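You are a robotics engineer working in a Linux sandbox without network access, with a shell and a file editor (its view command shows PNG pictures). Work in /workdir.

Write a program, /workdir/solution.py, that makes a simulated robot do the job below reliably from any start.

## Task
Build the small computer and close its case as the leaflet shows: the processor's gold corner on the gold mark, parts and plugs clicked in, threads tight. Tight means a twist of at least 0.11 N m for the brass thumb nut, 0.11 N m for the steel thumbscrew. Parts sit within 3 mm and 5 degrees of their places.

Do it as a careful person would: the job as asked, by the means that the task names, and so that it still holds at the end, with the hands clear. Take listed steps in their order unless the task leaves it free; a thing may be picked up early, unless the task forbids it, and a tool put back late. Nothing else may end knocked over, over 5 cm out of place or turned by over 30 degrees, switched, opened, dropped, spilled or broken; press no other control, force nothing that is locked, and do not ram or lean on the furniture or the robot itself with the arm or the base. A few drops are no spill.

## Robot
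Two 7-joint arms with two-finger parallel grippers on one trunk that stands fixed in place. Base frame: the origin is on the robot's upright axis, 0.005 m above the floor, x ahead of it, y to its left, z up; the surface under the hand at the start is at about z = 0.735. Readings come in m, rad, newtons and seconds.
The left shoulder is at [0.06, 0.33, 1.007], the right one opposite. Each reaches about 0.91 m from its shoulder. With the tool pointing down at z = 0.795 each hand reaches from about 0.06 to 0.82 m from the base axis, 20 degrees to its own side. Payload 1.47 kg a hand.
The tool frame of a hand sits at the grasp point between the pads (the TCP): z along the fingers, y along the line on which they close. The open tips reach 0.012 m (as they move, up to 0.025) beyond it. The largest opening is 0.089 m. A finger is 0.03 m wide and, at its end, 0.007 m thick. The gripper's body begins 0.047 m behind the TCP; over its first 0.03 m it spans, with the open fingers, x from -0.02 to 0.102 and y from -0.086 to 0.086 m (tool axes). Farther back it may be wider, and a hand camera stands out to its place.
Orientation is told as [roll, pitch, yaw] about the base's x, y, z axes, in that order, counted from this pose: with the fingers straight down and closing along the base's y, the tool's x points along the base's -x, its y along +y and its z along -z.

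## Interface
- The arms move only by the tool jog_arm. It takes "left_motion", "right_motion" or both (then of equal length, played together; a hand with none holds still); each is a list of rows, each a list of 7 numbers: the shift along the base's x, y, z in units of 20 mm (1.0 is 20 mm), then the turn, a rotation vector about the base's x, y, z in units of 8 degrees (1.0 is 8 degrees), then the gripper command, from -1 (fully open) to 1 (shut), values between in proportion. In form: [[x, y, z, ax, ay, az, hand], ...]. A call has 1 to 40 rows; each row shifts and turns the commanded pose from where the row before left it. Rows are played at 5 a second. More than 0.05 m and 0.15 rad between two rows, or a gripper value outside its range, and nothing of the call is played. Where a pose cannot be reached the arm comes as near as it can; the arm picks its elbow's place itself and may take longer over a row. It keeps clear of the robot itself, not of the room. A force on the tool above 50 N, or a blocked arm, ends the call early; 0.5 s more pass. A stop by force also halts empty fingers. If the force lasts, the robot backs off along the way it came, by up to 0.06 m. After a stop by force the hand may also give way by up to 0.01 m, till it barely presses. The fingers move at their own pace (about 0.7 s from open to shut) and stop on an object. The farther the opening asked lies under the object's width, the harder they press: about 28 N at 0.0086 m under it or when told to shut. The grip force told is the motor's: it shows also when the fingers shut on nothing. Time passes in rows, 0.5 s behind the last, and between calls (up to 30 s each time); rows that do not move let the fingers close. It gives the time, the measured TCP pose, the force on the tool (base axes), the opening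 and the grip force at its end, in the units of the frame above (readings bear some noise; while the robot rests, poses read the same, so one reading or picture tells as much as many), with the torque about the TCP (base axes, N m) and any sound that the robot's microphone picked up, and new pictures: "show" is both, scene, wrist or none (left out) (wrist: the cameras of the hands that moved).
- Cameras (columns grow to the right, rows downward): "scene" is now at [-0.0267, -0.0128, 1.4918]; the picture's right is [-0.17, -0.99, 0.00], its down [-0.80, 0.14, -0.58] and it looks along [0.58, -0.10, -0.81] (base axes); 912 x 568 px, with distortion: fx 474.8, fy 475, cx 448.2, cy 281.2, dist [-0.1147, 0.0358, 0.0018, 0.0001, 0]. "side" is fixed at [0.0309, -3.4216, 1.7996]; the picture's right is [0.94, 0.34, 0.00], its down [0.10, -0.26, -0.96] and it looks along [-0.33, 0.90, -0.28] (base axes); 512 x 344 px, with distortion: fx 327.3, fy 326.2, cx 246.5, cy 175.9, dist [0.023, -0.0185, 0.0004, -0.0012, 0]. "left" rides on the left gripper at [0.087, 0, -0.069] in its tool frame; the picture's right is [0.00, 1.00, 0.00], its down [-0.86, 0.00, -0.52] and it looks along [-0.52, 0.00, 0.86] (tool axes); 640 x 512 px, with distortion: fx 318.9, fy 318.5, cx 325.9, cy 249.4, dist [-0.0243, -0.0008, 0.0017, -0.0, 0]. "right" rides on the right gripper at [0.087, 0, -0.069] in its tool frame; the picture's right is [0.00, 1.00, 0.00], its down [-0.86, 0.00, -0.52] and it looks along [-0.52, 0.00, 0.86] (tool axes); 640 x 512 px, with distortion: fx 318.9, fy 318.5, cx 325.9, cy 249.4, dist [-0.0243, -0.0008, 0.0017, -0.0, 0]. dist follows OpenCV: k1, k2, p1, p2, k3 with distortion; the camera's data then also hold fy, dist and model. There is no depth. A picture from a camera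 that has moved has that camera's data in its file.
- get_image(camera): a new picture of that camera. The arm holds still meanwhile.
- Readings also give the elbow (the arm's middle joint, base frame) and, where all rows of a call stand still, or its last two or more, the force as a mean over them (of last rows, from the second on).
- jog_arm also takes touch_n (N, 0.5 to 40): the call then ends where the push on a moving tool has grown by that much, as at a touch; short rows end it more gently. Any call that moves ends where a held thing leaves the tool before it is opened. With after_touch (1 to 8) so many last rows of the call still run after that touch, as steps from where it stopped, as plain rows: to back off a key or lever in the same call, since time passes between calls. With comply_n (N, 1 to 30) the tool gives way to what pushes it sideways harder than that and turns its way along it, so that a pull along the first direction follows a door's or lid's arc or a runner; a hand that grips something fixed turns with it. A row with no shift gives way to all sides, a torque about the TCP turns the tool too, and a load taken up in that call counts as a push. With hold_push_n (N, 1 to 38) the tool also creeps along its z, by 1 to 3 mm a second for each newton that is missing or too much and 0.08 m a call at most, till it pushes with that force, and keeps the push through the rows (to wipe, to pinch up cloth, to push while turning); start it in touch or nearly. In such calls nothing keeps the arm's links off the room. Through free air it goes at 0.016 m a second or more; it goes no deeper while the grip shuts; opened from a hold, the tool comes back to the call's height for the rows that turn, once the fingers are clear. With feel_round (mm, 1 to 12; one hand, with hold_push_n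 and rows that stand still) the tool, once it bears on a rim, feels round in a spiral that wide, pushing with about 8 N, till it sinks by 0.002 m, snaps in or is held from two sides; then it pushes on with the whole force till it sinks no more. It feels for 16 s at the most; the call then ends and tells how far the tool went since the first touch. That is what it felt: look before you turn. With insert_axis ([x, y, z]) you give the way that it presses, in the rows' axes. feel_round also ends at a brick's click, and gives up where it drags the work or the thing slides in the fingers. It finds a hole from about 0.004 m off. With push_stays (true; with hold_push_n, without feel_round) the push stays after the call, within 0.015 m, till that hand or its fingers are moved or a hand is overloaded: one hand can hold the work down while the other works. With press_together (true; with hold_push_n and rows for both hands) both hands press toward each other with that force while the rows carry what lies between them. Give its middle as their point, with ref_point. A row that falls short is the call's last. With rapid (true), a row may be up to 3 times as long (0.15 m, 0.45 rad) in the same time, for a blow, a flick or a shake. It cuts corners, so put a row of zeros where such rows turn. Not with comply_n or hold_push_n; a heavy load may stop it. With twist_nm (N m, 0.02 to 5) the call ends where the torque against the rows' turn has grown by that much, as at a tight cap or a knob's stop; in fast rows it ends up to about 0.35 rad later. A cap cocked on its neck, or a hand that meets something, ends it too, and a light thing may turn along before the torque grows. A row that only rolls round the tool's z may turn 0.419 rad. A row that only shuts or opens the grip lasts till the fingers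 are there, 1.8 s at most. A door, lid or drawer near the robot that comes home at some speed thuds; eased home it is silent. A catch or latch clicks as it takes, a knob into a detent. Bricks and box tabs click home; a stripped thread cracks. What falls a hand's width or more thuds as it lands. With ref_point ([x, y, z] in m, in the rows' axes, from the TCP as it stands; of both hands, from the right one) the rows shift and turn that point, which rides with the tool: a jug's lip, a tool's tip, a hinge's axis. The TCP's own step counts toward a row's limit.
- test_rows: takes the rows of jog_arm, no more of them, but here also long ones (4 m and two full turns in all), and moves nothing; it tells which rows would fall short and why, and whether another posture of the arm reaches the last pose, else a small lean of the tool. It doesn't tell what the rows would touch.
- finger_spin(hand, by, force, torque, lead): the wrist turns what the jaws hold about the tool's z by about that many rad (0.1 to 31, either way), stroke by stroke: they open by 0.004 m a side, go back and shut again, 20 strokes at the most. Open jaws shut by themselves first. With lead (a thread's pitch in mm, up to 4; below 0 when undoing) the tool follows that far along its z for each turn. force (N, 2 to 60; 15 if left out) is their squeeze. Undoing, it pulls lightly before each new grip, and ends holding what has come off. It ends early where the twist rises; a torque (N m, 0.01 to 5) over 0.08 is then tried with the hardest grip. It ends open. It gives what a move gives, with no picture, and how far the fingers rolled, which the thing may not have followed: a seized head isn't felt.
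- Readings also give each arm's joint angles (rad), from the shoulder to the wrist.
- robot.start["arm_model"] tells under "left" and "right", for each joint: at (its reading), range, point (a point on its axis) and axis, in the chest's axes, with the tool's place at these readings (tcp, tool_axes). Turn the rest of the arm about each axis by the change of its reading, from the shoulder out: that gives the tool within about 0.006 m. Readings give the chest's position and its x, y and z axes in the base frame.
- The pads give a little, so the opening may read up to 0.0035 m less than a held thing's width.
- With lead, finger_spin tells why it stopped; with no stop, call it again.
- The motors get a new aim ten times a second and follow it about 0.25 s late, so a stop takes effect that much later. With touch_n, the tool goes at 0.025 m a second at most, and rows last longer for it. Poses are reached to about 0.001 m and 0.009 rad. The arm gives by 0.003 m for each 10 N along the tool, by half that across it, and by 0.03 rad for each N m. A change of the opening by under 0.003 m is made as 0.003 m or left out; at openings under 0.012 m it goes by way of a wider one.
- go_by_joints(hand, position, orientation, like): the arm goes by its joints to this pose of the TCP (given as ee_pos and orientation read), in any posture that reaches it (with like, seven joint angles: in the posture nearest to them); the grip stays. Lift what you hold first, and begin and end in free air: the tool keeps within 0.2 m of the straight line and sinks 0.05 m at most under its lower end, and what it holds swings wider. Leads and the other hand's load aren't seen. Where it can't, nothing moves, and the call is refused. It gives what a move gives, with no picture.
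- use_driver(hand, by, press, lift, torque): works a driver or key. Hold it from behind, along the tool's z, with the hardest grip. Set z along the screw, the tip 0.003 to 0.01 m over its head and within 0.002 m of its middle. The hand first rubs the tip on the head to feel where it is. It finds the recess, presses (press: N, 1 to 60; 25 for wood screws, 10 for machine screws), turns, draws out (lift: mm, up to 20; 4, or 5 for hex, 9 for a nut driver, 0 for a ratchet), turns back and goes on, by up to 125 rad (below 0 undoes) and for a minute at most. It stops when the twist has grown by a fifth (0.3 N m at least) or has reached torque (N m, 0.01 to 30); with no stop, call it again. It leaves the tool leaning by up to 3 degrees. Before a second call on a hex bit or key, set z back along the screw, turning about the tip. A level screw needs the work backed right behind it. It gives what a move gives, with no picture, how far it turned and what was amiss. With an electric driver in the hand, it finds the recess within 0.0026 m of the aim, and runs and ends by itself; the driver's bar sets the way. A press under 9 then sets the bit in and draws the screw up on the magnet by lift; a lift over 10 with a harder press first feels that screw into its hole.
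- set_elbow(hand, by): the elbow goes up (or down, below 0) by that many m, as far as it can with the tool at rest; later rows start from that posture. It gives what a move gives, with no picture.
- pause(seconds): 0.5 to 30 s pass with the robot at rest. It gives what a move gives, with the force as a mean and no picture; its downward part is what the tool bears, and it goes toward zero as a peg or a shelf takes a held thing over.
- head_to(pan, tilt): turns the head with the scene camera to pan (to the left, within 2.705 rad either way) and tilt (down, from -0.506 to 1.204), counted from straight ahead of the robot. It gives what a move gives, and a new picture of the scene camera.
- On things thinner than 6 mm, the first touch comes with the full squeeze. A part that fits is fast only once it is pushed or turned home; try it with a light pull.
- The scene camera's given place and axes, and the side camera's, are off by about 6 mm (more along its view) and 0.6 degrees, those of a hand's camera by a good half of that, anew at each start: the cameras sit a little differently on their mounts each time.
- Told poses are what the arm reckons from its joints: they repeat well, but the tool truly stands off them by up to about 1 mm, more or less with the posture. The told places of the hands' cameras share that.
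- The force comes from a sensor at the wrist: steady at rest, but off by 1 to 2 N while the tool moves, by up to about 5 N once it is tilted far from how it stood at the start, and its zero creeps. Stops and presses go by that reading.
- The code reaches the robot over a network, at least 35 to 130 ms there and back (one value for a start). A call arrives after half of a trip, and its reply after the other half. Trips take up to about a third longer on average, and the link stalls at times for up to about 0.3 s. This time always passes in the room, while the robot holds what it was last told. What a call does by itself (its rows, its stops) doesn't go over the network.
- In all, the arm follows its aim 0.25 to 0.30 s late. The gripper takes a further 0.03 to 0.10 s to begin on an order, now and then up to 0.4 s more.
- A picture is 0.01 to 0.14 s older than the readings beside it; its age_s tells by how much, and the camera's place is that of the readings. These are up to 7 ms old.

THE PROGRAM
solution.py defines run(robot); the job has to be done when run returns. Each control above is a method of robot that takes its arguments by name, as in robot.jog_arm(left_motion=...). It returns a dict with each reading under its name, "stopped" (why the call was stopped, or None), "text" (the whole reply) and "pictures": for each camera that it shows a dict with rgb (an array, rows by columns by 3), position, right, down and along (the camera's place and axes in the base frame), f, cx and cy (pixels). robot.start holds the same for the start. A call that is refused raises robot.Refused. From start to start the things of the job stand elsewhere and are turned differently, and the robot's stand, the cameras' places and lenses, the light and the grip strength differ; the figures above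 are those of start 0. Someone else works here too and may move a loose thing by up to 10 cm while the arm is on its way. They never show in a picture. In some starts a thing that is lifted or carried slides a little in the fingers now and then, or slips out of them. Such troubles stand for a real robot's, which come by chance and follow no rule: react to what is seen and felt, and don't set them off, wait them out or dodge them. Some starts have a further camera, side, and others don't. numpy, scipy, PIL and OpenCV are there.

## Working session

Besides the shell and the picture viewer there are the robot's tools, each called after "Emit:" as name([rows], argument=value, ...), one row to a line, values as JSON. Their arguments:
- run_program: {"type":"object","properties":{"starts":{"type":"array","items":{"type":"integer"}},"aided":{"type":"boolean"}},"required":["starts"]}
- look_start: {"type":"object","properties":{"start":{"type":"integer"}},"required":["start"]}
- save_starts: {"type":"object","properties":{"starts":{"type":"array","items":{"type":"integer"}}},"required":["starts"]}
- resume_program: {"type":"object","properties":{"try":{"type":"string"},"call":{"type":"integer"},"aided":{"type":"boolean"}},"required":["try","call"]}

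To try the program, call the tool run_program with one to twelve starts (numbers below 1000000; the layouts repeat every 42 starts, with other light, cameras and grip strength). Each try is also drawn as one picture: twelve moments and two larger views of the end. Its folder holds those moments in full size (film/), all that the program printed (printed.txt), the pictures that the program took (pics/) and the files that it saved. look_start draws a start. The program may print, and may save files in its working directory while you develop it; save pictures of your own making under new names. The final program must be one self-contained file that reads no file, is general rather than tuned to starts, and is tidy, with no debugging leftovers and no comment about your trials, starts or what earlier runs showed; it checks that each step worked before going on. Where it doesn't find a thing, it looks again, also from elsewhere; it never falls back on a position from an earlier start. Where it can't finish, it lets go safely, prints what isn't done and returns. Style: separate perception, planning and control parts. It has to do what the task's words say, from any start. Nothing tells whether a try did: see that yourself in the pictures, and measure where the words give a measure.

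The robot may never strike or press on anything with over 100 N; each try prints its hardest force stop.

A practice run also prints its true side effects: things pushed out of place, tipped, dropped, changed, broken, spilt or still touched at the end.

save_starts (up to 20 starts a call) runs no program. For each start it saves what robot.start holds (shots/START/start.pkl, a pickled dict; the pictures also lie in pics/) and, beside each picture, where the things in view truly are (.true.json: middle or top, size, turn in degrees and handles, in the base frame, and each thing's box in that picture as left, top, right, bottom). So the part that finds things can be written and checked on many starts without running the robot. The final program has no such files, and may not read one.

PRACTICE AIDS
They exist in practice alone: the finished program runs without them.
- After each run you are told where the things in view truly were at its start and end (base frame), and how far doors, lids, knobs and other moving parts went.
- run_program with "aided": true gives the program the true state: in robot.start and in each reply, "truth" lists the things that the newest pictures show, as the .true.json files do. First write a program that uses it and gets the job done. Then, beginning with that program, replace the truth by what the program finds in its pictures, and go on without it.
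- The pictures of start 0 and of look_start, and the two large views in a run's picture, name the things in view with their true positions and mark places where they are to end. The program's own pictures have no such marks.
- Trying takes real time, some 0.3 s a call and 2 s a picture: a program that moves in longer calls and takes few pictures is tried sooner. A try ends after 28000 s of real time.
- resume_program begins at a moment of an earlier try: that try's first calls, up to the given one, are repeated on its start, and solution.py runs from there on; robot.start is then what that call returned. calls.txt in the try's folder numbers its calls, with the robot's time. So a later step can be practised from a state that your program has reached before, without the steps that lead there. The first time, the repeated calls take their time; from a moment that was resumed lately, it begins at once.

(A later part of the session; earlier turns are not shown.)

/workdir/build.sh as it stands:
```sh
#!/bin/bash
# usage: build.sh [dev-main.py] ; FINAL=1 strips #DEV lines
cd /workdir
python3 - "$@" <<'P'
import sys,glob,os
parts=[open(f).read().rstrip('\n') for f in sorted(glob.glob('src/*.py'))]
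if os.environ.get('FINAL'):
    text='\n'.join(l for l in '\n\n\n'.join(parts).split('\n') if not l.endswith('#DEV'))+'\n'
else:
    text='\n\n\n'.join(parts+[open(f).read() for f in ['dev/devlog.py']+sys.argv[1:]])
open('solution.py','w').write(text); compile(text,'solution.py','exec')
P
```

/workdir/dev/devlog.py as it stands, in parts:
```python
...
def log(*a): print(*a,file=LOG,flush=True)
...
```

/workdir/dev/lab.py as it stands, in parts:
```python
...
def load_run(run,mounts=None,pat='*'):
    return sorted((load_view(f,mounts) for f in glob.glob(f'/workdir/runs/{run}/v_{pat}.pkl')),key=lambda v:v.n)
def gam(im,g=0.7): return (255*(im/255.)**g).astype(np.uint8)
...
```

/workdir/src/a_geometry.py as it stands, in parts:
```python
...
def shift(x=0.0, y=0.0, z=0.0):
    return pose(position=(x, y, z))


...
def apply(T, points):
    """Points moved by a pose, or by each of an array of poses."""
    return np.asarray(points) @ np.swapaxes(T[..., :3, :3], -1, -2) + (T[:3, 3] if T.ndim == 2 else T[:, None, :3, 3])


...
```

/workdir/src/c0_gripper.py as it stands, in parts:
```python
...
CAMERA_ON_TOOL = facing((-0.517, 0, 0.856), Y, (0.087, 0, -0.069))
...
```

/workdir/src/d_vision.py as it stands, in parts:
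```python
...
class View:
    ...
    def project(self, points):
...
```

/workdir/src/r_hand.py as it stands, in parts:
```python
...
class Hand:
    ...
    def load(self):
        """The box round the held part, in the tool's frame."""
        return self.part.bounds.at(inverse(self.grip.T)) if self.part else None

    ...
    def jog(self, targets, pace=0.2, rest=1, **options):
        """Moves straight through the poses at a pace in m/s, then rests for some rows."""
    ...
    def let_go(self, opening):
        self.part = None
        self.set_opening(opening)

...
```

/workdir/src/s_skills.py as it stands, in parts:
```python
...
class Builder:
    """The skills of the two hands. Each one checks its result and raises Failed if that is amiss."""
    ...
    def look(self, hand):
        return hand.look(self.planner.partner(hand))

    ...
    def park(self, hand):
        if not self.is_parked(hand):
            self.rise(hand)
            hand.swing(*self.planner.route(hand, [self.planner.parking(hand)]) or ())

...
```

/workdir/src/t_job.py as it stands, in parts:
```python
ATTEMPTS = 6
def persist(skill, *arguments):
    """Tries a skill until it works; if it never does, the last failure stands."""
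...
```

```bash
cd /workdir; cat > dev/exp.py <<'P'
ONLY={8:['proc','cooler','nut'],1:['proc','cooler','nut'],5:['hood','screw'],4:['hood','screw'],9:['hood','screw'],14:['hood','screw']}; ATTEMPTS=3; SKIP=True
def run(robot):
    N=int(os.getcwd().split('start')[-1]); B=Builder(robot); known='/workdir/known/%d.pkl'%N
    if SKIP and os.path.exists(known):
        M,F=pickle.load(open(known,'rb'))
        for h in B.hands: h.mount[:]=M[h.side]
        for t,T in zip(B.scene.things,F): t.T=T
        for h in B.hands: B.park(h)
    else:
        persist(B.survey); pickle.dump(({h.side:h.mount for h in B.hands},[t.T for t in B.scene.things]),open(known,'wb'))
    pickle.dump(({h.side:h.mount for h in B.hands},B.scene.case.T),open('cal.pkl','wb')); pickle.dump([t.T for t in B.scene.things],open('found.pkl','wb'))
    pickle.dump({k:v for k,v in robot.start.items() if k!='pictures'},open(known.replace('.pkl','_start.pkl'),'wb'))
    log('survey cpu',time.process_time())
    for part in B.scene.parts:
        if N in ONLY and not any(o in part.name for o in ONLY[N]): continue
        TAG[0]=part.name.replace(' ','-'); log('PART',part.name,'cpu %.0f'%time.process_time()); before(B,part,N)
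        try: persist(B.install,part)
        except Stuck as x: print('STUCK',part.name); [B.look(h) for h in B.hands]; return
        except Exception as x:
            print('FAILED',part.name,repr(x)[:80]); log('GAVE UP',traceback.format_exc())
            for h in B.hands:
                if h.part:
                    B.look(h)
                    if part.meeting is not None: return
                    try: persist(B.set_aside,h)
                    except Failed: h.let_go(h.width+0.01); h.jog([shift(z=0.05)@h.aim]); part.T=None
    persist(B.stand_clear); log('END cpu',time.process_time())
def before(B,part,N): pass
P
./build.sh dev/exp.py; df -h /workdir | tail -1
```

```text
/dev/vda        252G  5.2G   77G   7% /
```

Emit:
run_program(starts=[8,1,5,4,9,14])

```text
start 8: the program ran to its end; ended at 983 s after 468 calls; force stops 0; side effects: none; picture: runs/017_start8/film.png
truly, at the start (base frame, m): black case hood middle [0.606, -0.389, 0.816], turned 175.0 degrees; square processor middle [0.489, 0.135, 0.759], turned -104.0 degrees; low fan cooler middle [0.611, 0.315, 0.76], turned -106.0 degrees; blue memory module middle [0.814, 0.431, 0.762], turned -100.0 degrees; blue memory module middle [0.807, 0.393, 0.762], turned -100.0 degrees; green network card middle [0.801, 0.345, 0.783], turned -100.0 degrees; red sound card middle [0.793, 0.299, 0.783], turned -100.0 degrees; solid-state disk middle [0.653, 0.469, 0.795], turned -80.0 degrees; solid-state disk middle [0.614, 0.462, 0.795], turned -80.0 degrees; solid-state disk middle [0.574, 0.455, 0.795], turned -80.0 degrees; clock cell middle [0.475, 0.08, 0.754], turned -104.0 degrees; brass thumb nut middle [0.514, 0.366, 0.747], turned -54.0 degrees; brass thumb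 nut middle [0.48, -0.034, 0.747], turned -8.0 degrees; orange heat sink middle [0.51, 0.281, 0.75], turned -34.0 degrees; white case fan middle [0.578, 0.241, 0.753], turned -8.0 degrees; black power plug middle [0.658, -0.164, 0.792], turned 76.0 degrees
truly, at the end (base frame, m): black case hood middle [0.606, -0.389, 0.816], turned 175.0 degrees; low fan cooler middle [0.646, 0.043, 0.787], turned 77.0 degrees; blue memory module middle [0.814, 0.431, 0.762], turned -100.0 degrees; blue memory module middle [0.807, 0.393, 0.762], turned -100.0 degrees; green network card middle [0.801, 0.345, 0.783], turned -100.0 degrees; red sound card middle [0.793, 0.299, 0.783], turned -100.0 degrees; solid-state disk middle [0.653, 0.469, 0.795], turned -81.0 degrees; solid-state disk middle [0.614, 0.462, 0.795], turned -81.0 degrees; solid-state disk middle [0.574, 0.456, 0.795], turned -81.0 degrees; clock cell middle [0.475, 0.08, 0.754], turned -104.0 degrees; brass thumb nut middle [0.69, 0.033, 0.795], turned 60.0 degrees; brass thumb nut middle [0.605, 0.053, 0.795], turned -60.0 degrees; orange heat sink middle [0.51, 0.281, 0.75], turned -34.0 degrees; white case fan middle [0.578, 0.241, 0.753], turned -8.0 degrees; black power plug middle [0.658, -0.164, 0.792], turned 76.0 degrees; red data plug middle [0.609, -0.152, 0.79], turned 143.0 degrees
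FAILED processor Failed('the processor did not go into its seat')

start 1: the program ran to its end; ended at 871 s after 430 calls; force stops 0; side effects: none; picture: runs/017_start1/film.png
truly, at the start (base frame, m): black case hood middle [0.362, -0.483, 0.817], turned -97.0 degrees; square processor middle [0.362, 0.039, 0.76], turned -100.0 degrees; low fan cooler middle [0.479, 0.223, 0.761], turned -108.0 degrees; blue memory module middle [0.672, 0.253, 0.763], turned -110.0 degrees; blue memory module middle [0.659, 0.218, 0.763], turned -110.0 degrees; green network card middle [0.644, 0.171, 0.784], turned -110.0 degrees; red sound card middle [0.628, 0.128, 0.784], turned -110.0 degrees; solid-state disk middle [0.479, 0.342, 0.796], turned -122.0 degrees; solid-state disk middle [0.445, 0.363, 0.796], turned -122.0 degrees; solid-state disk middle [0.411, 0.384, 0.796], turned -122.0 degrees; clock cell middle [0.353, -0.017, 0.755], turned -100.0 degrees; brass thumb nut middle [0.312, 0.008, 0.748], turned 4.0 degrees; brass thumb nut middle [0.372, -0.085, 0.748], turned 171.0 degrees; orange heat sink middle [0.45, 0.125, 0.751], turned -173.0 degrees; white case fan middle [0.372, 0.143, 0.754], turned -31.0 degrees; black power plug middle [0.549, -0.259, 0.793], turned 80.0 degrees
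truly, at the end (base frame, m): black case hood middle [0.362, -0.483, 0.817], turned -97.0 degrees; low fan cooler middle [0.523, -0.055, 0.788], turned -100.0 degrees; blue memory module middle [0.672, 0.253, 0.763], turned -110.0 degrees; blue memory module middle [0.659, 0.218, 0.763], turned -110.0 degrees; green network card middle [0.644, 0.171, 0.784], turned -110.0 degrees; red sound card middle [0.628, 0.128, 0.784], turned -110.0 degrees; solid-state disk middle [0.479, 0.342, 0.796], turned -122.0 degrees; solid-state disk middle [0.445, 0.363, 0.796], turned -122.0 degrees; solid-state disk middle [0.411, 0.384, 0.796], turned -122.0 degrees; clock cell middle [0.353, -0.017, 0.755], turned -100.0 degrees; brass thumb nut middle [0.566, -0.062, 0.796], turned -53.0 degrees; brass thumb nut middle [0.48, -0.047, 0.796], turned 44.0 degrees; orange heat sink middle [0.45, 0.125, 0.751], turned -173.0 degrees; white case fan middle [0.372, 0.143, 0.754], turned -31.0 degrees; black power plug middle [0.549, -0.26, 0.793], turned 80.0 degrees; red data plug middle [0.499, -0.251, 0.791], turned 129.0 degrees
FAILED processor Failed('the processor was not found')

start 5: the program ran to its end; ended at 301 s after 128 calls; force stops 0; side effects: none; picture: runs/017_start5/film.png
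truly, at the start (base frame, m): black case hood middle [0.728, -0.437, 0.812], turned -164.0 degrees; square processor middle [0.476, 0.129, 0.755], turned -97.0 degrees; low fan cooler middle [0.496, 0.256, 0.756], turned 128.0 degrees; blue memory module middle [0.706, 0.443, 0.758], turned -93.0 degrees; blue memory module middle [0.704, 0.405, 0.758], turned -93.0 degrees; green network card middle [0.702, 0.356, 0.779], turned -93.0 degrees; red sound card middle [0.7, 0.31, 0.779], turned -93.0 degrees; solid-state disk middle [0.558, 0.389, 0.791], turned -101.0 degrees; solid-state disk middle [0.519, 0.396, 0.791], turned -101.0 degrees; solid-state disk middle [0.479, 0.403, 0.791], turned -101.0 degrees; clock cell middle [0.469, 0.073, 0.75], turned -97.0 degrees; brass thumb nut middle [0.397, -0.069, 0.744], turned 3.0 degrees; brass thumb nut middle [0.416, -0.215, 0.744], turned -4.0 degrees; orange heat sink middle [0.691, 0.186, 0.746], turned 109.0 degrees; white case fan middle [0.625, 0.245, 0.766], turned -99.0 degrees; black power plug middle [0.658, -0.191, 0.788], turned 82.0 degrees
truly, at the end (base frame, m): black case hood middle [0.595, -0.039, 0.818], turned -98.0 degrees; square processor middle [0.475, 0.129, 0.755], turned -98.0 degrees; low fan cooler middle [0.496, 0.256, 0.756], turned 128.0 degrees; blue memory module middle [0.706, 0.443, 0.758], turned -93.0 degrees; green network card middle [0.702, 0.356, 0.779], turned -93.0 degrees; red sound card middle [0.7, 0.31, 0.779], turned -93.0 degrees; brass thumb nut middle [0.397, -0.069, 0.744], turned 3.0 degrees; brass thumb nut middle [0.416, -0.215, 0.744], turned -4.0 degrees; orange heat sink middle [0.691, 0.186, 0.746], turned 109.0 degrees; steel thumbscrew middle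 [0.743, 0.22, 0.745], turned 90.0 degrees; steel thumbscrew middle [0.415, -0.367, 0.745], turned -99.0 degrees; disk holder middle [0.519, 0.396, 0.751], turned -101.0 degrees
FAILED left thumbscrew Failed('it is not in the fingers')
FAILED right thumbscrew Failed('it is not in the fingers')

start 4: the program ran to its end; ended at 522 s after 209 calls; force stops 0; side effects: none; picture: runs/017_start4/film.png
truly, at the start (base frame, m): black case hood middle [0.637, -0.426, 0.822], turned 81.0 degrees; square processor middle [0.363, 0.107, 0.765], turned -74.0 degrees; low fan cooler middle [0.443, 0.553, 0.766], turned -34.0 degrees; blue memory module middle [0.598, 0.405, 0.768], turned -74.0 degrees; blue memory module middle [0.609, 0.369, 0.768], turned -74.0 degrees; green network card middle [0.624, 0.322, 0.789], turned -74.0 degrees; red sound card middle [0.636, 0.278, 0.789], turned -74.0 degrees; solid-state disk middle [0.457, 0.417, 0.801], turned -46.0 degrees; solid-state disk middle [0.428, 0.39, 0.801], turned -46.0 degrees; solid-state disk middle [0.399, 0.362, 0.801], turned -46.0 degrees; clock cell middle [0.379, 0.052, 0.76], turned -74.0 degrees; brass thumb nut middle [0.405, -0.135, 0.754], turned 9.0 degrees; brass thumb nut middle [0.46, -0.185, 0.753], turned 108.0 degrees; orange heat sink middle [0.405, 0.239, 0.756], turned -22.0 degrees; white case fan middle [0.739, 0.071, 0.759], turned 99.0 degrees; black power plug middle [0.66, -0.105, 0.798], turned 104.0 degrees
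truly, at the end (base frame, m): black case hood middle [0.57, 0.022, 0.828], turned -76.0 degrees; square processor middle [0.363, 0.107, 0.765], turned -74.0 degrees; low fan cooler middle [0.443, 0.553, 0.766], turned -34.0 degrees; blue memory module middle [0.598, 0.405, 0.768], turned -74.0 degrees; blue memory module middle [0.609, 0.369, 0.768], turned -74.0 degrees; green network card middle [0.624, 0.322, 0.789], turned -74.0 degrees; red sound card middle [0.636, 0.278, 0.789], turned -74.0 degrees; solid-state disk middle [0.457, 0.417, 0.801], turned -46.0 degrees; solid-state disk middle [0.428, 0.39, 0.801], turned -46.0 degrees; solid-state disk middle [0.399, 0.362, 0.801], turned -46.0 degrees; clock cell middle [0.379, 0.052, 0.76], turned -74.0 degrees; brass thumb nut middle [0.405, -0.135, 0.754], turned 9.0 degrees; brass thumb nut middle [0.46, -0.185, 0.753], turned 108.0 degrees; orange heat sink middle [0.405, 0.239, 0.756], turned -22.0 degrees; white case fan middle [0.739, 0.071, 0.759], turned 99.0 degrees; steel thumbscrew middle [0.338, 0.225, 0.755], turned -124.0 degrees
FAILED right thumbscrew Failed('the fingers missed it')

start 9: the program ran to its end; ended at 523 s after 227 calls; force stops 0; side effects: none; picture: runs/017_start9/film.png
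truly, at the start (base frame, m): black case hood middle [0.65, -0.421, 0.806], turned 40.0 degrees; square processor middle [0.334, 0.025, 0.749], turned -80.0 degrees; low fan cooler middle [0.409, 0.228, 0.75], turned -178.0 degrees; blue memory module middle [0.51, 0.438, 0.752], turned -75.0 degrees; blue memory module middle [0.52, 0.402, 0.752], turned -75.0 degrees; green network card middle [0.534, 0.355, 0.773], turned -75.0 degrees; red sound card middle [0.545, 0.31, 0.773], turned -75.0 degrees; solid-state disk middle [0.342, 0.342, 0.785], turned -94.0 degrees; solid-state disk middle [0.302, 0.345, 0.785], turned -94.0 degrees; clock cell middle [0.344, -0.031, 0.744], turned -80.0 degrees; brass thumb nut middle [0.291, 0.239, 0.737], turned 114.0 degrees; brass thumb nut middle [0.33, -0.162, 0.739], turned -36.0 degrees; orange heat sink middle [0.496, 0.153, 0.74], turned 18.0 degrees; white case fan middle [0.331, 0.154, 0.743], turned -73.0 degrees; black power plug middle [0.612, -0.192, 0.782], turned 100.0 degrees; red data plug middle [0.561, -0.201, 0.781], turned 154.0 degrees
truly, at the end (base frame, m): black case hood middle [0.531, -0.057, 0.812], turned -80.0 degrees; square processor middle [0.334, 0.025, 0.749], turned -80.0 degrees; low fan cooler middle [0.409, 0.228, 0.75], turned -178.0 degrees; green network card middle [0.534, 0.355, 0.773], turned -75.0 degrees; red sound card middle [0.545, 0.31, 0.773], turned -75.0 degrees; clock cell middle [0.344, -0.031, 0.744], turned -80.0 degrees; brass thumb nut middle [0.33, -0.162, 0.739], turned -36.0 degrees; orange heat sink middle [0.496, 0.153, 0.74], turned 18.0 degrees; white case fan middle [0.331, 0.154, 0.743], turned -73.0 degrees; steel thumbscrew middle [0.618, 0.037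, 0.857], turned -64.0 degrees; steel thumbscrew middle [0.449, -0.334, 0.739], turned 88.0 degrees; disk holder middle [0.302, 0.345, 0.745], turned -94.0 degrees; card holder middle [0.527, 0.373, 0.744], turned -75.0 degrees
FAILED right thumbscrew Failed('it is not in the fingers')

start 14: the program ran to its end; ended at 741 s after 329 calls; force stops 0; side effects: none; picture: runs/017_start14/film.png
truly, at the start (base frame, m): black case hood middle [0.536, -0.454, 0.821], turned 163.0 degrees; square processor middle [0.451, 0.088, 0.763], turned -104.0 degrees; low fan cooler middle [0.524, 0.24, 0.765], turned -99.0 degrees; blue memory module middle [0.812, 0.373, 0.767], turned -95.0 degrees; blue memory module middle [0.809, 0.335, 0.767], turned -95.0 degrees; green network card middle [0.807, 0.286, 0.788], turned -95.0 degrees; red sound card middle [0.803, 0.24, 0.788], turned -95.0 degrees; solid-state disk middle [0.646, 0.341, 0.8], turned -91.0 degrees; solid-state disk middle [0.606, 0.342, 0.8], turned -91.0 degrees; solid-state disk middle [0.566, 0.342, 0.8], turned -91.0 degrees; clock cell middle [0.437, 0.033, 0.759], turned -104.0 degrees; brass thumb nut middle [0.6, 0.207, 0.752], turned 135.0 degrees; brass thumb nut middle [0.351, -0.279, 0.752], turned 152.0 degrees; orange heat sink middle [0.548, 0.467, 0.755], turned 26.0 degrees; white case fan middle [0.687, 0.149, 0.757], turned -35.0 degrees; black power plug middle [0.613, -0.225, 0.797], turned 76.0 degrees
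truly, at the end (base frame, m): black case hood middle [0.617, -0.033, 0.827], turned -112.0 degrees; square processor middle [0.451, 0.088, 0.763], turned -104.0 degrees; low fan cooler middle [0.524, 0.24, 0.765], turned -99.0 degrees; blue memory module middle [0.812, 0.373, 0.767], turned -95.0 degrees; blue memory module middle [0.809, 0.335, 0.767], turned -95.0 degrees; green network card middle [0.807, 0.286, 0.788], turned -95.0 degrees; red sound card middle [0.803, 0.24, 0.788], turned -95.0 degrees; solid-state disk middle [0.646, 0.341, 0.8], turned -91.0 degrees; solid-state disk middle [0.606, 0.342, 0.8], turned -91.0 degrees; solid-state disk middle [0.566, 0.342, 0.8], turned -91.0 degrees; clock cell middle [0.437, 0.033, 0.759], turned -104.0 degrees; brass thumb nut middle [0.6, 0.207, 0.752], turned 135.0 degrees; brass thumb nut middle [0.351, -0.279, 0.752], turned 152.0 degrees; orange heat sink middle [0.548, 0.467, 0.755], turned 26.0 degrees; white case fan middle [0.69, 0.16, 0.757], turned -21.0 degrees; steel thumbscrew middle [0.74, 0.002, 0.872], turned 40.0 degrees
```

```bash
cd /workdir; for s in 8 1; do echo "== $s"; sed -n '/^PART processor/,/^PART cooler/p' runs/017_start$s/log.txt | grep -vE "^      #|anchor|swept" | cut -c1-170 | head -40; done
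```

```text
== 8
PART processor cpu 0
  pick right 1 cost 0.04 width 38.0 open 55.9 [ 489.6  136.2  780.5 -180.     0.   -13.5]
    follow tray near 0.57 far 0.57 c 0.78 n 383 moved [ 0.35 -0.37 -0.    0.   -0.    0.14]
    follow processor near 0.51 far 0.59 c 0.76 n 252 moved [ 0.13 -0.17  0.12  0.01  0.02 -0.1 ]
  seat cost 0.02 open 55.9 [ 649.3   43.3  787.1 -180.     0.1  -14. ]
  watch 
    follow processor near 0.65 far 0.65 c 0.78 n 398 moved [-0.15  0.2  -0.21  0.03 -0.13 -0.06]
  over seat [-0.61  0.79 11.22 -0.05  0.27  0.06]
  down? [ 0.39 -0.03  2.13 -0.05  0.27  0.06]
  wiggled 0.6 [-0.86 -0.25  2.23  0.01 -0.01  0.12] [-0.06  0.06 -0.01]
  wiggled 1.2 [-0.84 -0.49  2.23 -0.1   0.04  0.06] [-0.06  0.05  0.  ]
  wiggled 1.8 [-0.91 -0.15  2.23  0.01  0.04  0.06] [-0.07  0.05 -0.01]
  wiggled 2.6 [-0.84 -0.49  2.23 -0.1   0.04  0.06] [-0.13  0.12  0.  ]
FAILED <run_path>.Failed: the processor did not go into its seat
  seat cost 0.02 open 55.9 [649.7  43.1 786.8 180.   -0.  -14.1]
  watch 
    follow processor near 0.55 far 0.56 c 0.80 n 398 moved [ 0.32  0.07 -0.04  0.45 -0.01 -0.03]
  over seat [ 0.17  0.9  11.17  0.45  0.11  0.09]
  down? [-0.19  0.41  2.07 -0.07  0.05  0.03]
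  wiggled 0.6 [ 0.23 -0.47  2.18  0.27 -0.07  0.09] [ 0.1   0.03 -0.04]
  wiggled 1.2 [ 0.32 -0.84  2.28  0.05  0.11  0.09] [ 0.1  -0.08  0.03]
  wiggled 1.8 [-0.34 -0.64  2.48  0.16  0.1  -0.03] [ 0.05 -0.03  0.03]
  wiggled 2.6 [-0.39 -0.7   2.48  0.05  0.22  0.08] [ 0.07 -0.06  0.02]
FAILED <run_path>.Failed: the processor did not go into its seat
  seat cost 0.02 open 55.9 [649.5  43.2 786.8 179.5  -0.  -14.1]
  watch 
    follow processor near 0.61 far 0.61 c 0.78 n 396 moved [-0.3  -0.26  0.3  -0.36  0.18  0.1 ]
  over seat [-0.    0.51 11.   -0.82 -0.02 -0.05]
  down? [ 0.27  0.38  2.2  -0.07  0.03 -0.06]
  wiggled 0.6 [-0.75 -0.69  1.91 -0.02 -0.08  0.06] [-0.06  0.   -0.02]
  wiggled 1.2 [-0.   -0.59  2.01 -0.02  0.03  0.06] [-0.07 -0.02  0.03]
  wiggled 1.8 [-0.75 -0.47  2.11 -0.02  0.03  0.06] [-0.08 -0.01  0.03]
  wiggled 2.6 [-0.91 -0.66  2.21  0.04  0.26  0.06] [-0.03 -0.02  0.02]
FAILED <run_path>.Failed: the processor did not go into its seat
GAVE UP Traceback (most recent call last):
  File "solution.py", line 2302, in run
    try: persist(B.install,part)
         ~~~~~~~^^^^^^^^^^^^^^^^
  File "solution.py", line 2241, in persist
    return skill(*arguments)
== 1
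PART processor cpu 0
  pick right 1 cost 0.05 width 38.0 open 55.9 [ 361.1   39.8  783.5 -180.     0.    -9.6]
    follow tray near 0.58 far 0.58 c 0.69 n 376 moved [ 0.79 -0.77  0.   -0.    0.   -0.06]
    follow processor near 0.52 far 0.56 c 0.68 n 265 moved [ 0.15  0.05  0.05 -0.    0.02  0.13]
    follow processor near 0.80 far 0.80 c 0.71 n 292 moved [-0.41 -0.18  0.25  0.4  -0.58  0.  ]
  set aside [ 601.3 -385.3  767.8 -180.     0.    -9.5]
  spots [([598, -386], 0.46), ([685, -303], 0.16), ([762, -599], 0.13), ([519, -366], 0.13), ([722, -81], 0.12), ([709, -179], 0.12)]
search processor (0.92 s0.75 c0.93 n306 [ 601. -384.])
search processor (0.22 s0.65 c0.04 n168 [ 600. -384.])
    settle processor 0.75 0.77 [ 0.   -0.    0.01  0.    0.    0.02] [-0.1   0.11  0.58  1.73  0.88  0.05]
  pick right 1 cost 0.07 width 38.0 open 55.9 [ 600.6 -384.4  767.5  180.     0.    -9.3]
    follow processor near 0.76 far 0.76 c 0.95 n 266 moved [ 0.67 -0.21  0.37  0.    0.02 -0.13]
    follow processor near 0.77 far 0.77 c 0.88 n 290 moved [-0.25 -0.4   0.47  0.18 -0.38 -0.16]
  set aside [ 601.3 -385.3  768.   180.     0.    -9.4]
  spots [([601, -386], 0.47), ([688, -304], 0.16), ([358, -202], 0.14), ([519, -366], 0.12), ([762, -599], 0.12), ([517, -287], 0.12)]
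search processor (0.91 s0.74 c0.93 n300 [ 601. -385.])
search processor (0.22 s0.65 c0.04 n168 [ 601. -385.])
    settle processor 0.74 0.77 [-0.    0.    0.01  0.    0.    0.01] [ 0.1   0.16  0.74  1.41 -1.51  0.09]
  pick right 0 cost 0.04 width 38.0 open 55.9 [ 601.1 -384.7  767.5 -180.     0.   -99.1]
    follow processor near 0.76 far 0.76 c 0.92 n 270 moved [-0.14 -1.48  0.42  0.01  0.    0.15]
    follow processor near 0.68 far 0.69 c 0.40 n 290 moved [-0.93 -0.21  1.15  0.08 -1.35  0.21]
  set aside [ 601.3 -385.3  768.7  180.     0.   -98.9]
  spots [([601, -383], 0.47), ([685, -303], 0.16), ([358, -202], 0.14), ([519, -366], 0.12), ([514, -286], 0.12), ([765, -600], 0.12)]
search processor (0.91 s0.74 c0.93 n300 [ 602. -384.])
search processor (0.19 s0.57 c0.04 n168 [ 601. -384.])
    settle processor 0.74 0.76 [-0.   -0.   -0.01  0.    0.    0.03] [ 0.15  0.04 -0.08  0.68 -0.78 -0.09]
  pick right 0 cost 0.04 width 38.0 open 55.9 [ 601.5 -384.1  767.5 -180.     0.   -98.8]
    follow processor near 0.78 far 0.78 c 0.93 n 266 moved [-0.17 -1.35  0.56 -0.    0.01  0.15]
  seat cost 0.03 open 55.9 [523.2 -53.6 789.2 180.   -0.2 170.4]
  watch 
    follow processor near 0.70 far 0.70 c 0.74 n 387 moved [ 0.29  0.09  0.52  0.09 -1.01 -0.33]
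  over seat [ 1.09  0.76 10.27 -0.29 -1.1   0.39]
FAILED <run_path>.Failed: it slipped out of the fingers
FAILED <run_path>.Failed: the right hand was stopped on its way
  spots [([360, -206], 0.27), ([539, 323], 0.17), ([344, 289], 0.16), ([526, 228], 0.16), ([514, 196], 0.15), ([412, 132], 0.14)]
search processor (0.22 s0.36 c0.33 n115 [519. 224.]) (0.17 s0.27 c0.34 n192 [510. 204.]) (0.13 s0.18 c0.45 n168 [416. 121.])
search processor (0.26 s0.52 c0.19 n87 [518. 222.]) (0.17 s0.35 c0.20 n115 [511. 203.]) (0.10 s0.22 c0.16 n113 [415. 122.])
    settle processor 0.51 0.60 [ 0.05  0.14 -0.    0.    0.   -0.15] [-0.07  0.08  0.58  0.46  2.38 -0.53]
  spots [([360, -208], 0.27), ([533, 327], 0.18), ([669, 18], 0.17), ([526, 228], 0.16), ([688, -304], 0.15), ([408, 129], 0.15)]
search processor (0.16 s0.27 c0.30 n241 [519. 226.]) (0.15 s0.27 c0.25 n310 [392. 120.]) (0.08 s0.15 c0.25 n277 [669.  20.])
```

```bash
cd /workdir; for s in 8 1; do echo "== $s"; sed -n '/^PART processor/,/^PART cooler/p' runs/017_start$s/log.txt | grep -A2 "touch_n': 6" | cut -c1-140 | head -16; done; grep -B6 -A3 -m1 "slipped out" runs/017_start1/log.txt | cut -c1-250; for r in runs/01[0-4]_start*; do echo -n "$r: "; sed -n '/^PART processor/,/^PART cooler/p' $r/log.txt | grep -B1 -E "down\?|wiggled|RESULT" | grep -oE "w [0-9.]+ |down.*|wiggled.{30}|RESULT.*" | tr '\n' ' ' | cut -c1-260; echo; done
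```

```text
== 8
      #7 t=16.1 R jog {'touch_n': 6} p [489.7 135.9 780.4] err [-0.1  0.1 -0.3] F [-0.1  0.3  0. ] w 55.9  
      #8 t=17.3 R jog  p [489.8 136.1 781.4] err [-0.   0.3  0.7] F [-0.3  0.   0.8] w 37.6  
      #9 t=19.3 R jog {'touch_n': 14} p [489.4 135.4 810.7] err [-0.4 -0.4  0. ] F [-0.1 -0.1 -0.9] w 37.6  
== 1
      #7 t=14.9 R jog {'touch_n': 6} p [362.1  39.1 783.1] err [-0.1  0.1 -0.4] F [-0.2  0.   0.1] w 56.1  
      #8 t=16.0 R jog  p [362.1  39.1 783.2] err [-0.1  0.1 -0.3] F [-0.1  0.2  0.3] w 37.5  
      #9 t=18.1 R jog {'touch_n': 14} p [362.4  39.1 813.3] err [ 0.2  0.1 -0.2] F [-0.5  0.3 -0.2] w 37.5  
--
      #30 t=47.3 R jog {'touch_n': 6} p [ 601.1 -384.4  767.6] err [-0.2  0.3 -0.3] F [-0.3  0.5  0.1] w 56.1  
      #31 t=48.9 R jog  p [ 601.1 -384.8  767.6] err [-0.2 -0.1 -0.3] F [ 0.1  0.6 -0.1] w 37.5  
      #32 t=51.0 R jog {'touch_n': 14} p [ 601.  -384.6  797.8] err [-0.3  0.1 -0.1] F [ 0.1  0.3 -0.3] w 37.5  
--
      #50 t=77.0 R jog {'touch_n': 6} p [ 600.5 -385.9  767.2] err [-0.5  0.3 -0.7] F [0.2 0.3 0.1] w 56.1  
      #51 t=78.6 R jog  p [ 600.6 -385.9  767.5] err [-0.4  0.3 -0.4] F [0.6 0.5 0.5] w 37.5  
      #52 t=80.7 R jog {'touch_n': 14} p [ 601.2 -385.7  798.3] err [0.2 0.5 0.4] F [ 0.1  0.1 -0.3] w 37.5  
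--
      #69 t=106.3 R jog {'touch_n': 6} p [ 601.1 -384.9  767.9] err [-0.3  0.5 -0.1] F [-0.1  0.1  0.4] w 55.5  
      #70 t=107.4 R jog  p [ 601.  -384.9  768. ] err [-0.4  0.5 -0. ] F [-0.6  0.1  1. ] w 37.5  
      #71 t=109.5 R jog {'touch_n': 14} p [ 601.5 -385.2  798. ] err [ 0.1  0.2 -0. ] F [-0.2  0.2 -0.2] w 37.5  
  watch 
    anchor 0.67 1632 [-1.18 -0.83  0.24  0.2   0.08  0.03] 0.70 1069 [ 0.44 -0.22 -0.01  0.   -0.04  0.03]
    follow processor near 0.70 far 0.70 c 0.74 n 387 moved [ 0.29  0.09  0.52  0.09 -1.01 -0.33]
  over seat [ 1.09  0.76 10.27 -0.29 -1.1   0.39]
      #80 t=124.2 R jog  p [523.  -54.1 794.9] err [-0.5 -0.  -0. ] F [-0.2  0.1  0. ] w 37.5  
      #81 t=126.0 R jog {'touch_n': 3} p [523.4 -53.1 792. ] err [-0.1  1.   5.3] F [ 0.1 -0.5  1.6] w 0.0 stopped in row 6 (right hand): the held thing left the tool 
FAILED <run_path>.Failed: it slipped out of the fingers
      #82 t=128.7 L go_  p [ 399.8  339.7 1130. ] err [-0.2 -0.3  0. ] F [0.4 0.  0.4] w 0.0  
      #83 t=129.8 R jog  p [522.6 -53.  839.3] err [-0.8  0.1 -2.7] F [-0.1  0.   0.1] w 0.0 stopped in row 2 (right hand): the held thing left the tool 
FAILED <run_path>.Failed: the right hand was stopped on its way
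runs/010_start0: RESULT processor [-0.03  0.19  0.05 -0.28  0.22 -0.01] 

runs/011_start0: RESULT processor [ 0.09  0.08  0.11 -0.27  0.19 -0.02] 

runs/011_start1: RESULT processor [ 0.08  0.18 -0.1  -0.41 -0.53  0.07] 

runs/012_start0: w 37.6  w 5  down? [ 0.28  0.28  1.09 -0.09  0.13  0.08] RESULT processor [ 0.26  0.26 -0.22  0.31 -0.93 -0.13] False 

runs/012_start1: w 37.5  w 7  down? [ 0.4  -0.18  1.01  0.23  0.05 -0.02] RESULT processor [ 0.29 -0.16  0.15  0.03 -0.27  0.09] False 

runs/012_start2: w 37.7  w 6  down? [ 0.27 -0.06  1.5  -0.02  0.17  0.04] RESULT processor [ 0.31 -0.21  0.1   0.17 -0.02  0.15] False 

runs/012_start3: 
runs/013_start0: 
runs/014_start0: w 37.6  w 6  down? [ 0.19 -0.33  1.56  0.03 -0.01  0.  ] w 37.6  wiggled 0.6 [-0.17 -0.11  1.56  0.03  RESULT processor [-0.2 -0.  -0.3  0.4 -0.9  0. ] 

runs/014_start1: w 37.5  w 6  down? [-0.28 -0.01  1.45  0.09  0.27  0.22] w 37.5  wiggled 0.6 [-0.02 -0.27  1.35 -0.09  RESULT processor [ 0.   0.2  0.1 -0.3 -0.2  0.2] 

runs/014_start6: w 37.5  w 6  down? [-0.08 -0.03  1.44 -0.11 -0.13  0.05] w 37.5  wiggled 0.6 [-0.41 -0.02  1.44  0.01  RESULT processor [-0.3 -0.2  0.3  0.1 -0.4 -0.1] 

runs/014_start7: w 37.5  w 6  down? [0.07 0.29 1.46 0.16 0.21 0.2 ] w 37.5  wiggled 0.6 [-0.72 -0.34  1.66  0.05  RESULT processor [-0.   0.1  0.3 -0.5  0.   0.3] 
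```

```bash
cd /workdir; sed -n '/^PART processor/,/^FAILED/p' runs/017_start8/log.txt | sed -n '12,36p' | cut -c1-170; ls runs/017_start8/film; cat dev/fits.py | head -20; python3 dev/fits.py 017_start8 processor size=330 cols=4 pad=40
```

```text
      #10 t=20.4 R go_  p [489.3 135.5 881.6] err [0.  0.  0.6] F [-0.4 -0.1 -0.4] w 37.6  
      #11 t=21.8 R go_  p [649.4  43.2 848.1] err [ 0.1 -0.1 -0.2] F [ 0.1 -0.4 -0.7] w 37.6  
      #12 t=23.0 R jog  p [649.   43.1 798.1] err [-0.3 -0.2 -0.2] F [-0.1  0.  -0.5] w 37.6  
      #13 t=24.4 L jog  p [ 399.7  339.9 1129.5] err [-0.3 -0.1 -0.5] F [0.5 0.3 0.3] w 0.0  
      #14 t=27.0 L go_  p [ 523.8   74.2 1212.4] err [ 0.4 -0.1 -0.6] F [ 0.5  0.1 -0.2] w 0.0  
      #15 t=29.2 L go_  p [ 442.2  165.6 1081.3] err [ 0.1  0.2 -0.5] F [0.1 0.8 0.1] w 0.0  
      #16 t=31.1 L go_  p [421.2  68.4 913.1] err [-0.4 -0.2 -0.5] F [0.  0.6 0.4] w 0.0  
      #17 t=32.2 L go_  p [507.1  64.9 862. ] err [0.1 0.5 0.2] F [-0.2  0.6  0.5] w 0.0  
  watch 
    anchor 0.62 1785 [ 0.45 -0.75 -0.05  0.3  -0.12 -0.09] 0.63 1384 [ 0.86 -0.56  0.77  0.04 -0.03  0.06]
    follow processor near 0.65 far 0.65 c 0.78 n 398 moved [-0.15  0.2  -0.21  0.03 -0.13 -0.06]
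  over seat [-0.61  0.79 11.22 -0.05  0.27  0.06]
      #20 t=34.2 R jog  p [650.1  43.  792.2] err [ 0.4 -0.1  0.1] F [-0.1  0.2 -0.4] w 37.6  
      #21 t=35.9 R jog {'touch_n': 3} p [650.2  43.  789. ] err [ 0.5 -0.1  5.2] F [-0.2  0.2  0.5] w 37.6 stopped in row 6 (right hand): TOUCH 
  down? [ 0.39 -0.03  2.13 -0.05  0.27  0.06]
      #22 t=42.0 R jog  p [648.8  43.1 789.1] err [0.1 0.6 3.4] F [-0.2  0.4  3.7] w 37.6  
  wiggled 0.6 [-0.86 -0.25  2.23  0.01 -0.01  0.12] [-0.06  0.06 -0.01]
      #23 t=43.2 R jog  p [648.8  43.1 789.1] err [0. 0. 0.] F [0.5 0.1 0.2] w 37.6  
      #24 t=49.2 R jog  p [648.8  42.9 789.1] err [0.1 0.4 3.3] F [-0.8 -0.6  4.4] w 37.6  
  wiggled 1.2 [-0.84 -0.49  2.23 -0.1   0.04  0.06] [-0.06  0.05  0.  ]
      #25 t=50.4 R jog  p [648.8  42.9 789.1] err [0. 0. 0.] F [0.5 0.1 0.4] w 37.6  
      #26 t=56.4 R jog  p [648.8  43.2 789.1] err [0.1 0.7 3.3] F [-0.6  0.5  4.1] w 37.6  
  wiggled 1.8 [-0.91 -0.15  2.23  0.01  0.04  0.06] [-0.07  0.05 -0.01]
      #27 t=57.6 R jog  p [648.8  43.2 789.1] err [0. 0. 0.] F [0.4 0.1 0.2] w 37.6  
      #28 t=63.6 R jog  p [648.8  42.9 789.1] err [0.1 0.4 3.3] F [-2.1 -1.4  5.3] w 37.6  
00_0s.png
01_42s.png
02_81s.png
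03_110s.png
04_158s.png
05_230s.png
06_319s.png
07_452s.png
08_625s.png
09_739s.png
10_865s.png
11_983s.png
# usage: fits.py run n1 n2 ... [size=..] [cols=..] ; overlays of noted fits
exec(open('/workdir/dev/lab.py').read())
def load_fit(run,n):
    d=pickle.load(open(sorted(glob.glob(f'/workdir/runs/{run}/f_{int(n):03d}_*.pkl'))[0],'rb')); S=Scene(parts_in_order())
    for t,T in zip(S.things,d['things']): t.T=T
    p=[p for p in S.things if p.name==d['part']][0]; V=[]
    for k,T in d['views']:
        v=load_view(glob.glob(f'/workdir/runs/{run}/v_{k:03d}_*.pkl')[0]); v.told=T; V.append(v)
    return S,p,V,d
if __name__=='__main__' and sys.argv[0].endswith('fits.py'):
    o=dict(size=300,cols=4,pad=25,dots=1); o.update({a.split('=')[0]:int(a.split('=')[1]) for a in sys.argv if '=' in a}); ims=[]
    for a in sys.argv[1:]:
        if 'start' in a: run=a
        elif '=' not in a:
          for n in ([a] if a.isdigit() else sorted({int(os.path.basename(f).split('_')[1]) for f in glob.glob(f'/workdir/runs/{run}/f_*{a}*.pkl')})):
            S,p,V,d=load_fit(run,n)
            for v in V:
                px=v.project(p.bounds.at(d['T']).corners()); lo=np.maximum(px.min(0)-o['pad'],0).astype(int); hi=np.minimum(px.max(0)+o['pad'],(640,512)).astype(int)
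                ims.append(overlay(v,p.shape.at(d['T']),S.scenery(p),crop=(*lo,*hi),size=o['size'],dots=o['dots']))
    mont(ims,o['cols'],1)
```

View /tmp/m.png

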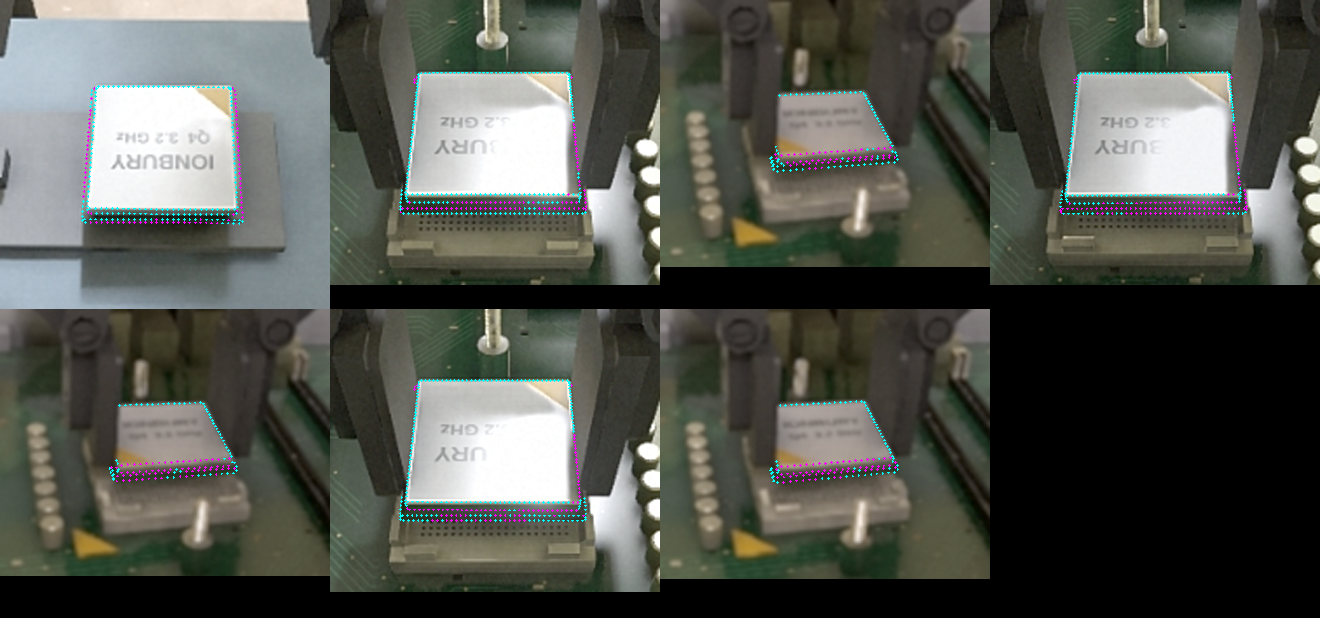

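```bash
cd /workdir; cat > /tmp/t.py <<'P'
exec(open('/workdir/dev/lab.py').read())
import json
H={'black case hood':75.75,'square processor':18.4,'low fan cooler':19.9,'blue memory module':21.8,'green network card':42.7,'red sound card':42.7,'solid-state disk':55,'clock cell':14,'orange heat sink':9.9}
for i in range(12):
    z=[]
    for f in glob.glob(f'shots/{i}/pics/*.true.json'):
        for t in json.load(open(f))['things']:
            if t['name'] in H: z.append(t['centre'][2]*1e3-H[t['name']])
    M,F=pickle.load(open(f'known/{i}.pkl','rb'))
    print(i,'level err %.1f'%(F[0][2,3]*1e3-np.mean(z)),'sd %.1f'%np.std(z),[(CAMERA_ON_TOOL[:3,:3]@m[:3,3]*1e3).round(1) for m in M.values()])
P
python3 /tmp/t.py; grep -h "top at" runs/01[3-6]*/log.txt | head -20
```

```text
0 level err -0.9 sd 0.2 [array([ 3. , -1.9, -5.8]), array([ 1.7,  1.1, -4.9])]
1 level err 0.1 sd 0.2 [array([-3.3,  4.4, -4.7]), array([-3.3, -1. ,  3.3])]
2 level err -1.0 sd 0.2 [array([-3.4,  1.2,  6.5]), array([-1.5, -0.1,  2.5])]
3 level err -0.3 sd 0.2 [array([-4.6,  2. ,  0.8]), array([ 3.5,  2.6, -4.2])]
4 level err 0.1 sd 0.2 [array([-3.2,  3. ,  2.4]), array([ 2.2,  0. , -4.2])]
5 level err 0.2 sd 0.2 [array([-0.9,  1.7,  0.8]), array([ 3.3,  0.8, -8. ])]
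6 level err -0.5 sd 0.4 [array([-4.7, -3.2,  0.1]), array([ 6.3, -1.8, -2.7])]
7 level err -1.0 sd 0.4 [array([-6.9,  3.6,  9.3]), array([-2.2, -0.2,  4.6])]
8 level err -1.7 sd 0.2 [array([-5.4,  2.4,  4.5]), array([ 2. , -0.9, -5.8])]
9 level err -0.2 sd 0.2 [array([-1.4,  4. , -0.4]), array([ 0.7,  3.4, -6.3])]
10 level err -1.3 sd 0.2 [array([-1.7,  3.3, -3.2]), array([-1.4, -0.7,  4. ])]
11 level err 0.2 sd 0.2 [array([ 3.4,  1.3, -5.1]), array([ 1.3, -2.4, -1.5])]
  top at 1.0
  top at 1.1
  top at [-0.32  0.53  0.94 -0.12 -0.01  0.03]
  top at [-0.37  0.61  0.64  0.16  0.11  0.14]
  top at [-0.22  0.21  0.84  0.11  0.11  0.14]
  top at [ 0.4  -0.28 -2.27 -0.11  0.12 -0.01]
  top at [ 0.23 -0.61 -2.17  0.01 -0.11  0.1 ]
  top at [ 0.05 -0.57 -2.47  0.12  0.12 -0.13]
  top at 1.0
  top at 0.8
  top at [ 0.15  0.87 -1.66 -0.01 -0.1   0.01]
  top at [ 0.02  0.1  -1.56  0.05 -0.1   0.19]
  top at [-0.09 -0.26 -1.76  0.16  0.13  0.08]
  top at 1.4
  top at 0.9
  top at 1.1
  top at 1.3
  top at [-0.22  0.2  -2.51 -0.   -0.23 -0.13]
  top at [-0.17  0.45 -2.41 -0.    0.06  0.13]
  top at [0.43 0.81 3.55 0.   0.   0.07]
```

```bash
cd /workdir; cat > /tmp/t.py <<'P'
exec(open('/workdir/dev/lab.py').read())
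M,C=pickle.load(open('runs/016_start12/cal.pkl','rb')); V=[v for v in load_run('016_start12',M,'*survey')]
v=min(V,key=lambda v:np.linalg.norm(v.eye-apply(C,(-.05,.03,.2)))); ims=[]
g=apply(C,np.dstack(np.broadcast_arrays(*np.ogrid[.12:-.12:-.0004,.175:-.175:-.0004],.016)))
px=v.project(g.reshape(-1,3)).reshape(*g.shape[:2],2).astype(np.float32); im=gam(cv2.remap(v.rgb[...,::-1],px,None,cv2.INTER_CUBIC),.6)
cv2.circle(im,(int((175-35)/.4),int((120+78)/.4)),40,(255,0,255)); cv2.imwrite('/tmp/m.png',im)
P
python3 /tmp/t.py; sed -n '/^class View/,/^class Edges/p' src/d_vision.py | head -50
```

```text
class View:
    """A picture of a hand's camera. `mount` is that camera's calibrated error, shared by its views."""

    def __init__(self, picture, mount, blinds):
        self.rgb = np.ascontiguousarray(picture["rgb"], np.uint8)
        axes = np.array([picture["right"], picture["down"], picture["along"]]).T
        self.told = pose(Rotation.from_matrix(axes).as_matrix(), picture["position"])
        self.K = np.array([[picture["f"], 0, picture["cx"]], [0, picture.get("fy", picture["f"]), picture["cy"]], [0, 0, 1]])
        self.dist = np.array(picture.get("dist", np.zeros(5)), float)
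        self.mount, self.blinds = mount, blinds

    @classmethod
    def imagined(cls, T):
        """A blank view from a camera pose, for telling what would be in sight."""
        blank = dict(zip(("right", "down", "along", "position"), T[:3].T), rgb=np.zeros((512, 640, 3), np.uint8), f=320, cx=320, cy=256)
        return cls(blank, np.eye(4), FLOOR[:0])

    @property
    def T(self):
        return self.told @ self.mount

    @property
    def eye(self):
        return self.T[:3, 3]

    def correct(self, change):
        self.told, self.blinds = change @ self.told, self.blinds.at(change)

    def project(self, points):
        local = apply(inverse(self.T), points)
        x, y = np.moveaxis(np.clip(local[..., :2] / np.maximum(local[..., 2:], 1e-4), -1.6, 1.6), -1, 0)
        k1, k2, p1, p2 = self.dist[:4]
        r2 = x * x + y * y
        bulge = 1 + k1 * r2 + k2 * r2 * r2
        return np.stack([self.K[0, 0] * (x * bulge + 2 * p1 * x * y + p2 * (r2 + 2 * x * x)) + self.K[0, 2],
                         self.K[1, 1] * (y * bulge + p1 * (r2 + 2 * y * y) + 2 * p2 * x * y) + self.K[1, 2]], -1)

    def shows(self, pixels, border=3):
        return np.all((pixels >= border) & (pixels < np.array(self.rgb.shape[1::-1]) - 1 - border), -1)

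    def sample(self, pixels):
        """Colours at a two-dimensional array of pixels."""
        low, high = np.maximum(pixels.min((0, 1)) - 3, 0).astype(int), (pixels.max((0, 1)) + 4).astype(int)
        smooth = cv2.GaussianBlur(self.rgb[low[1]:high[1], low[0]:high[0]].astype(np.float32), (0, 0), 0.6)
        return cv2.remap(smooth, (pixels - low).astype(np.float32), None, cv2.INTER_LINEAR, borderMode=cv2.BORDER_REPLICATE)


class Edges:
```

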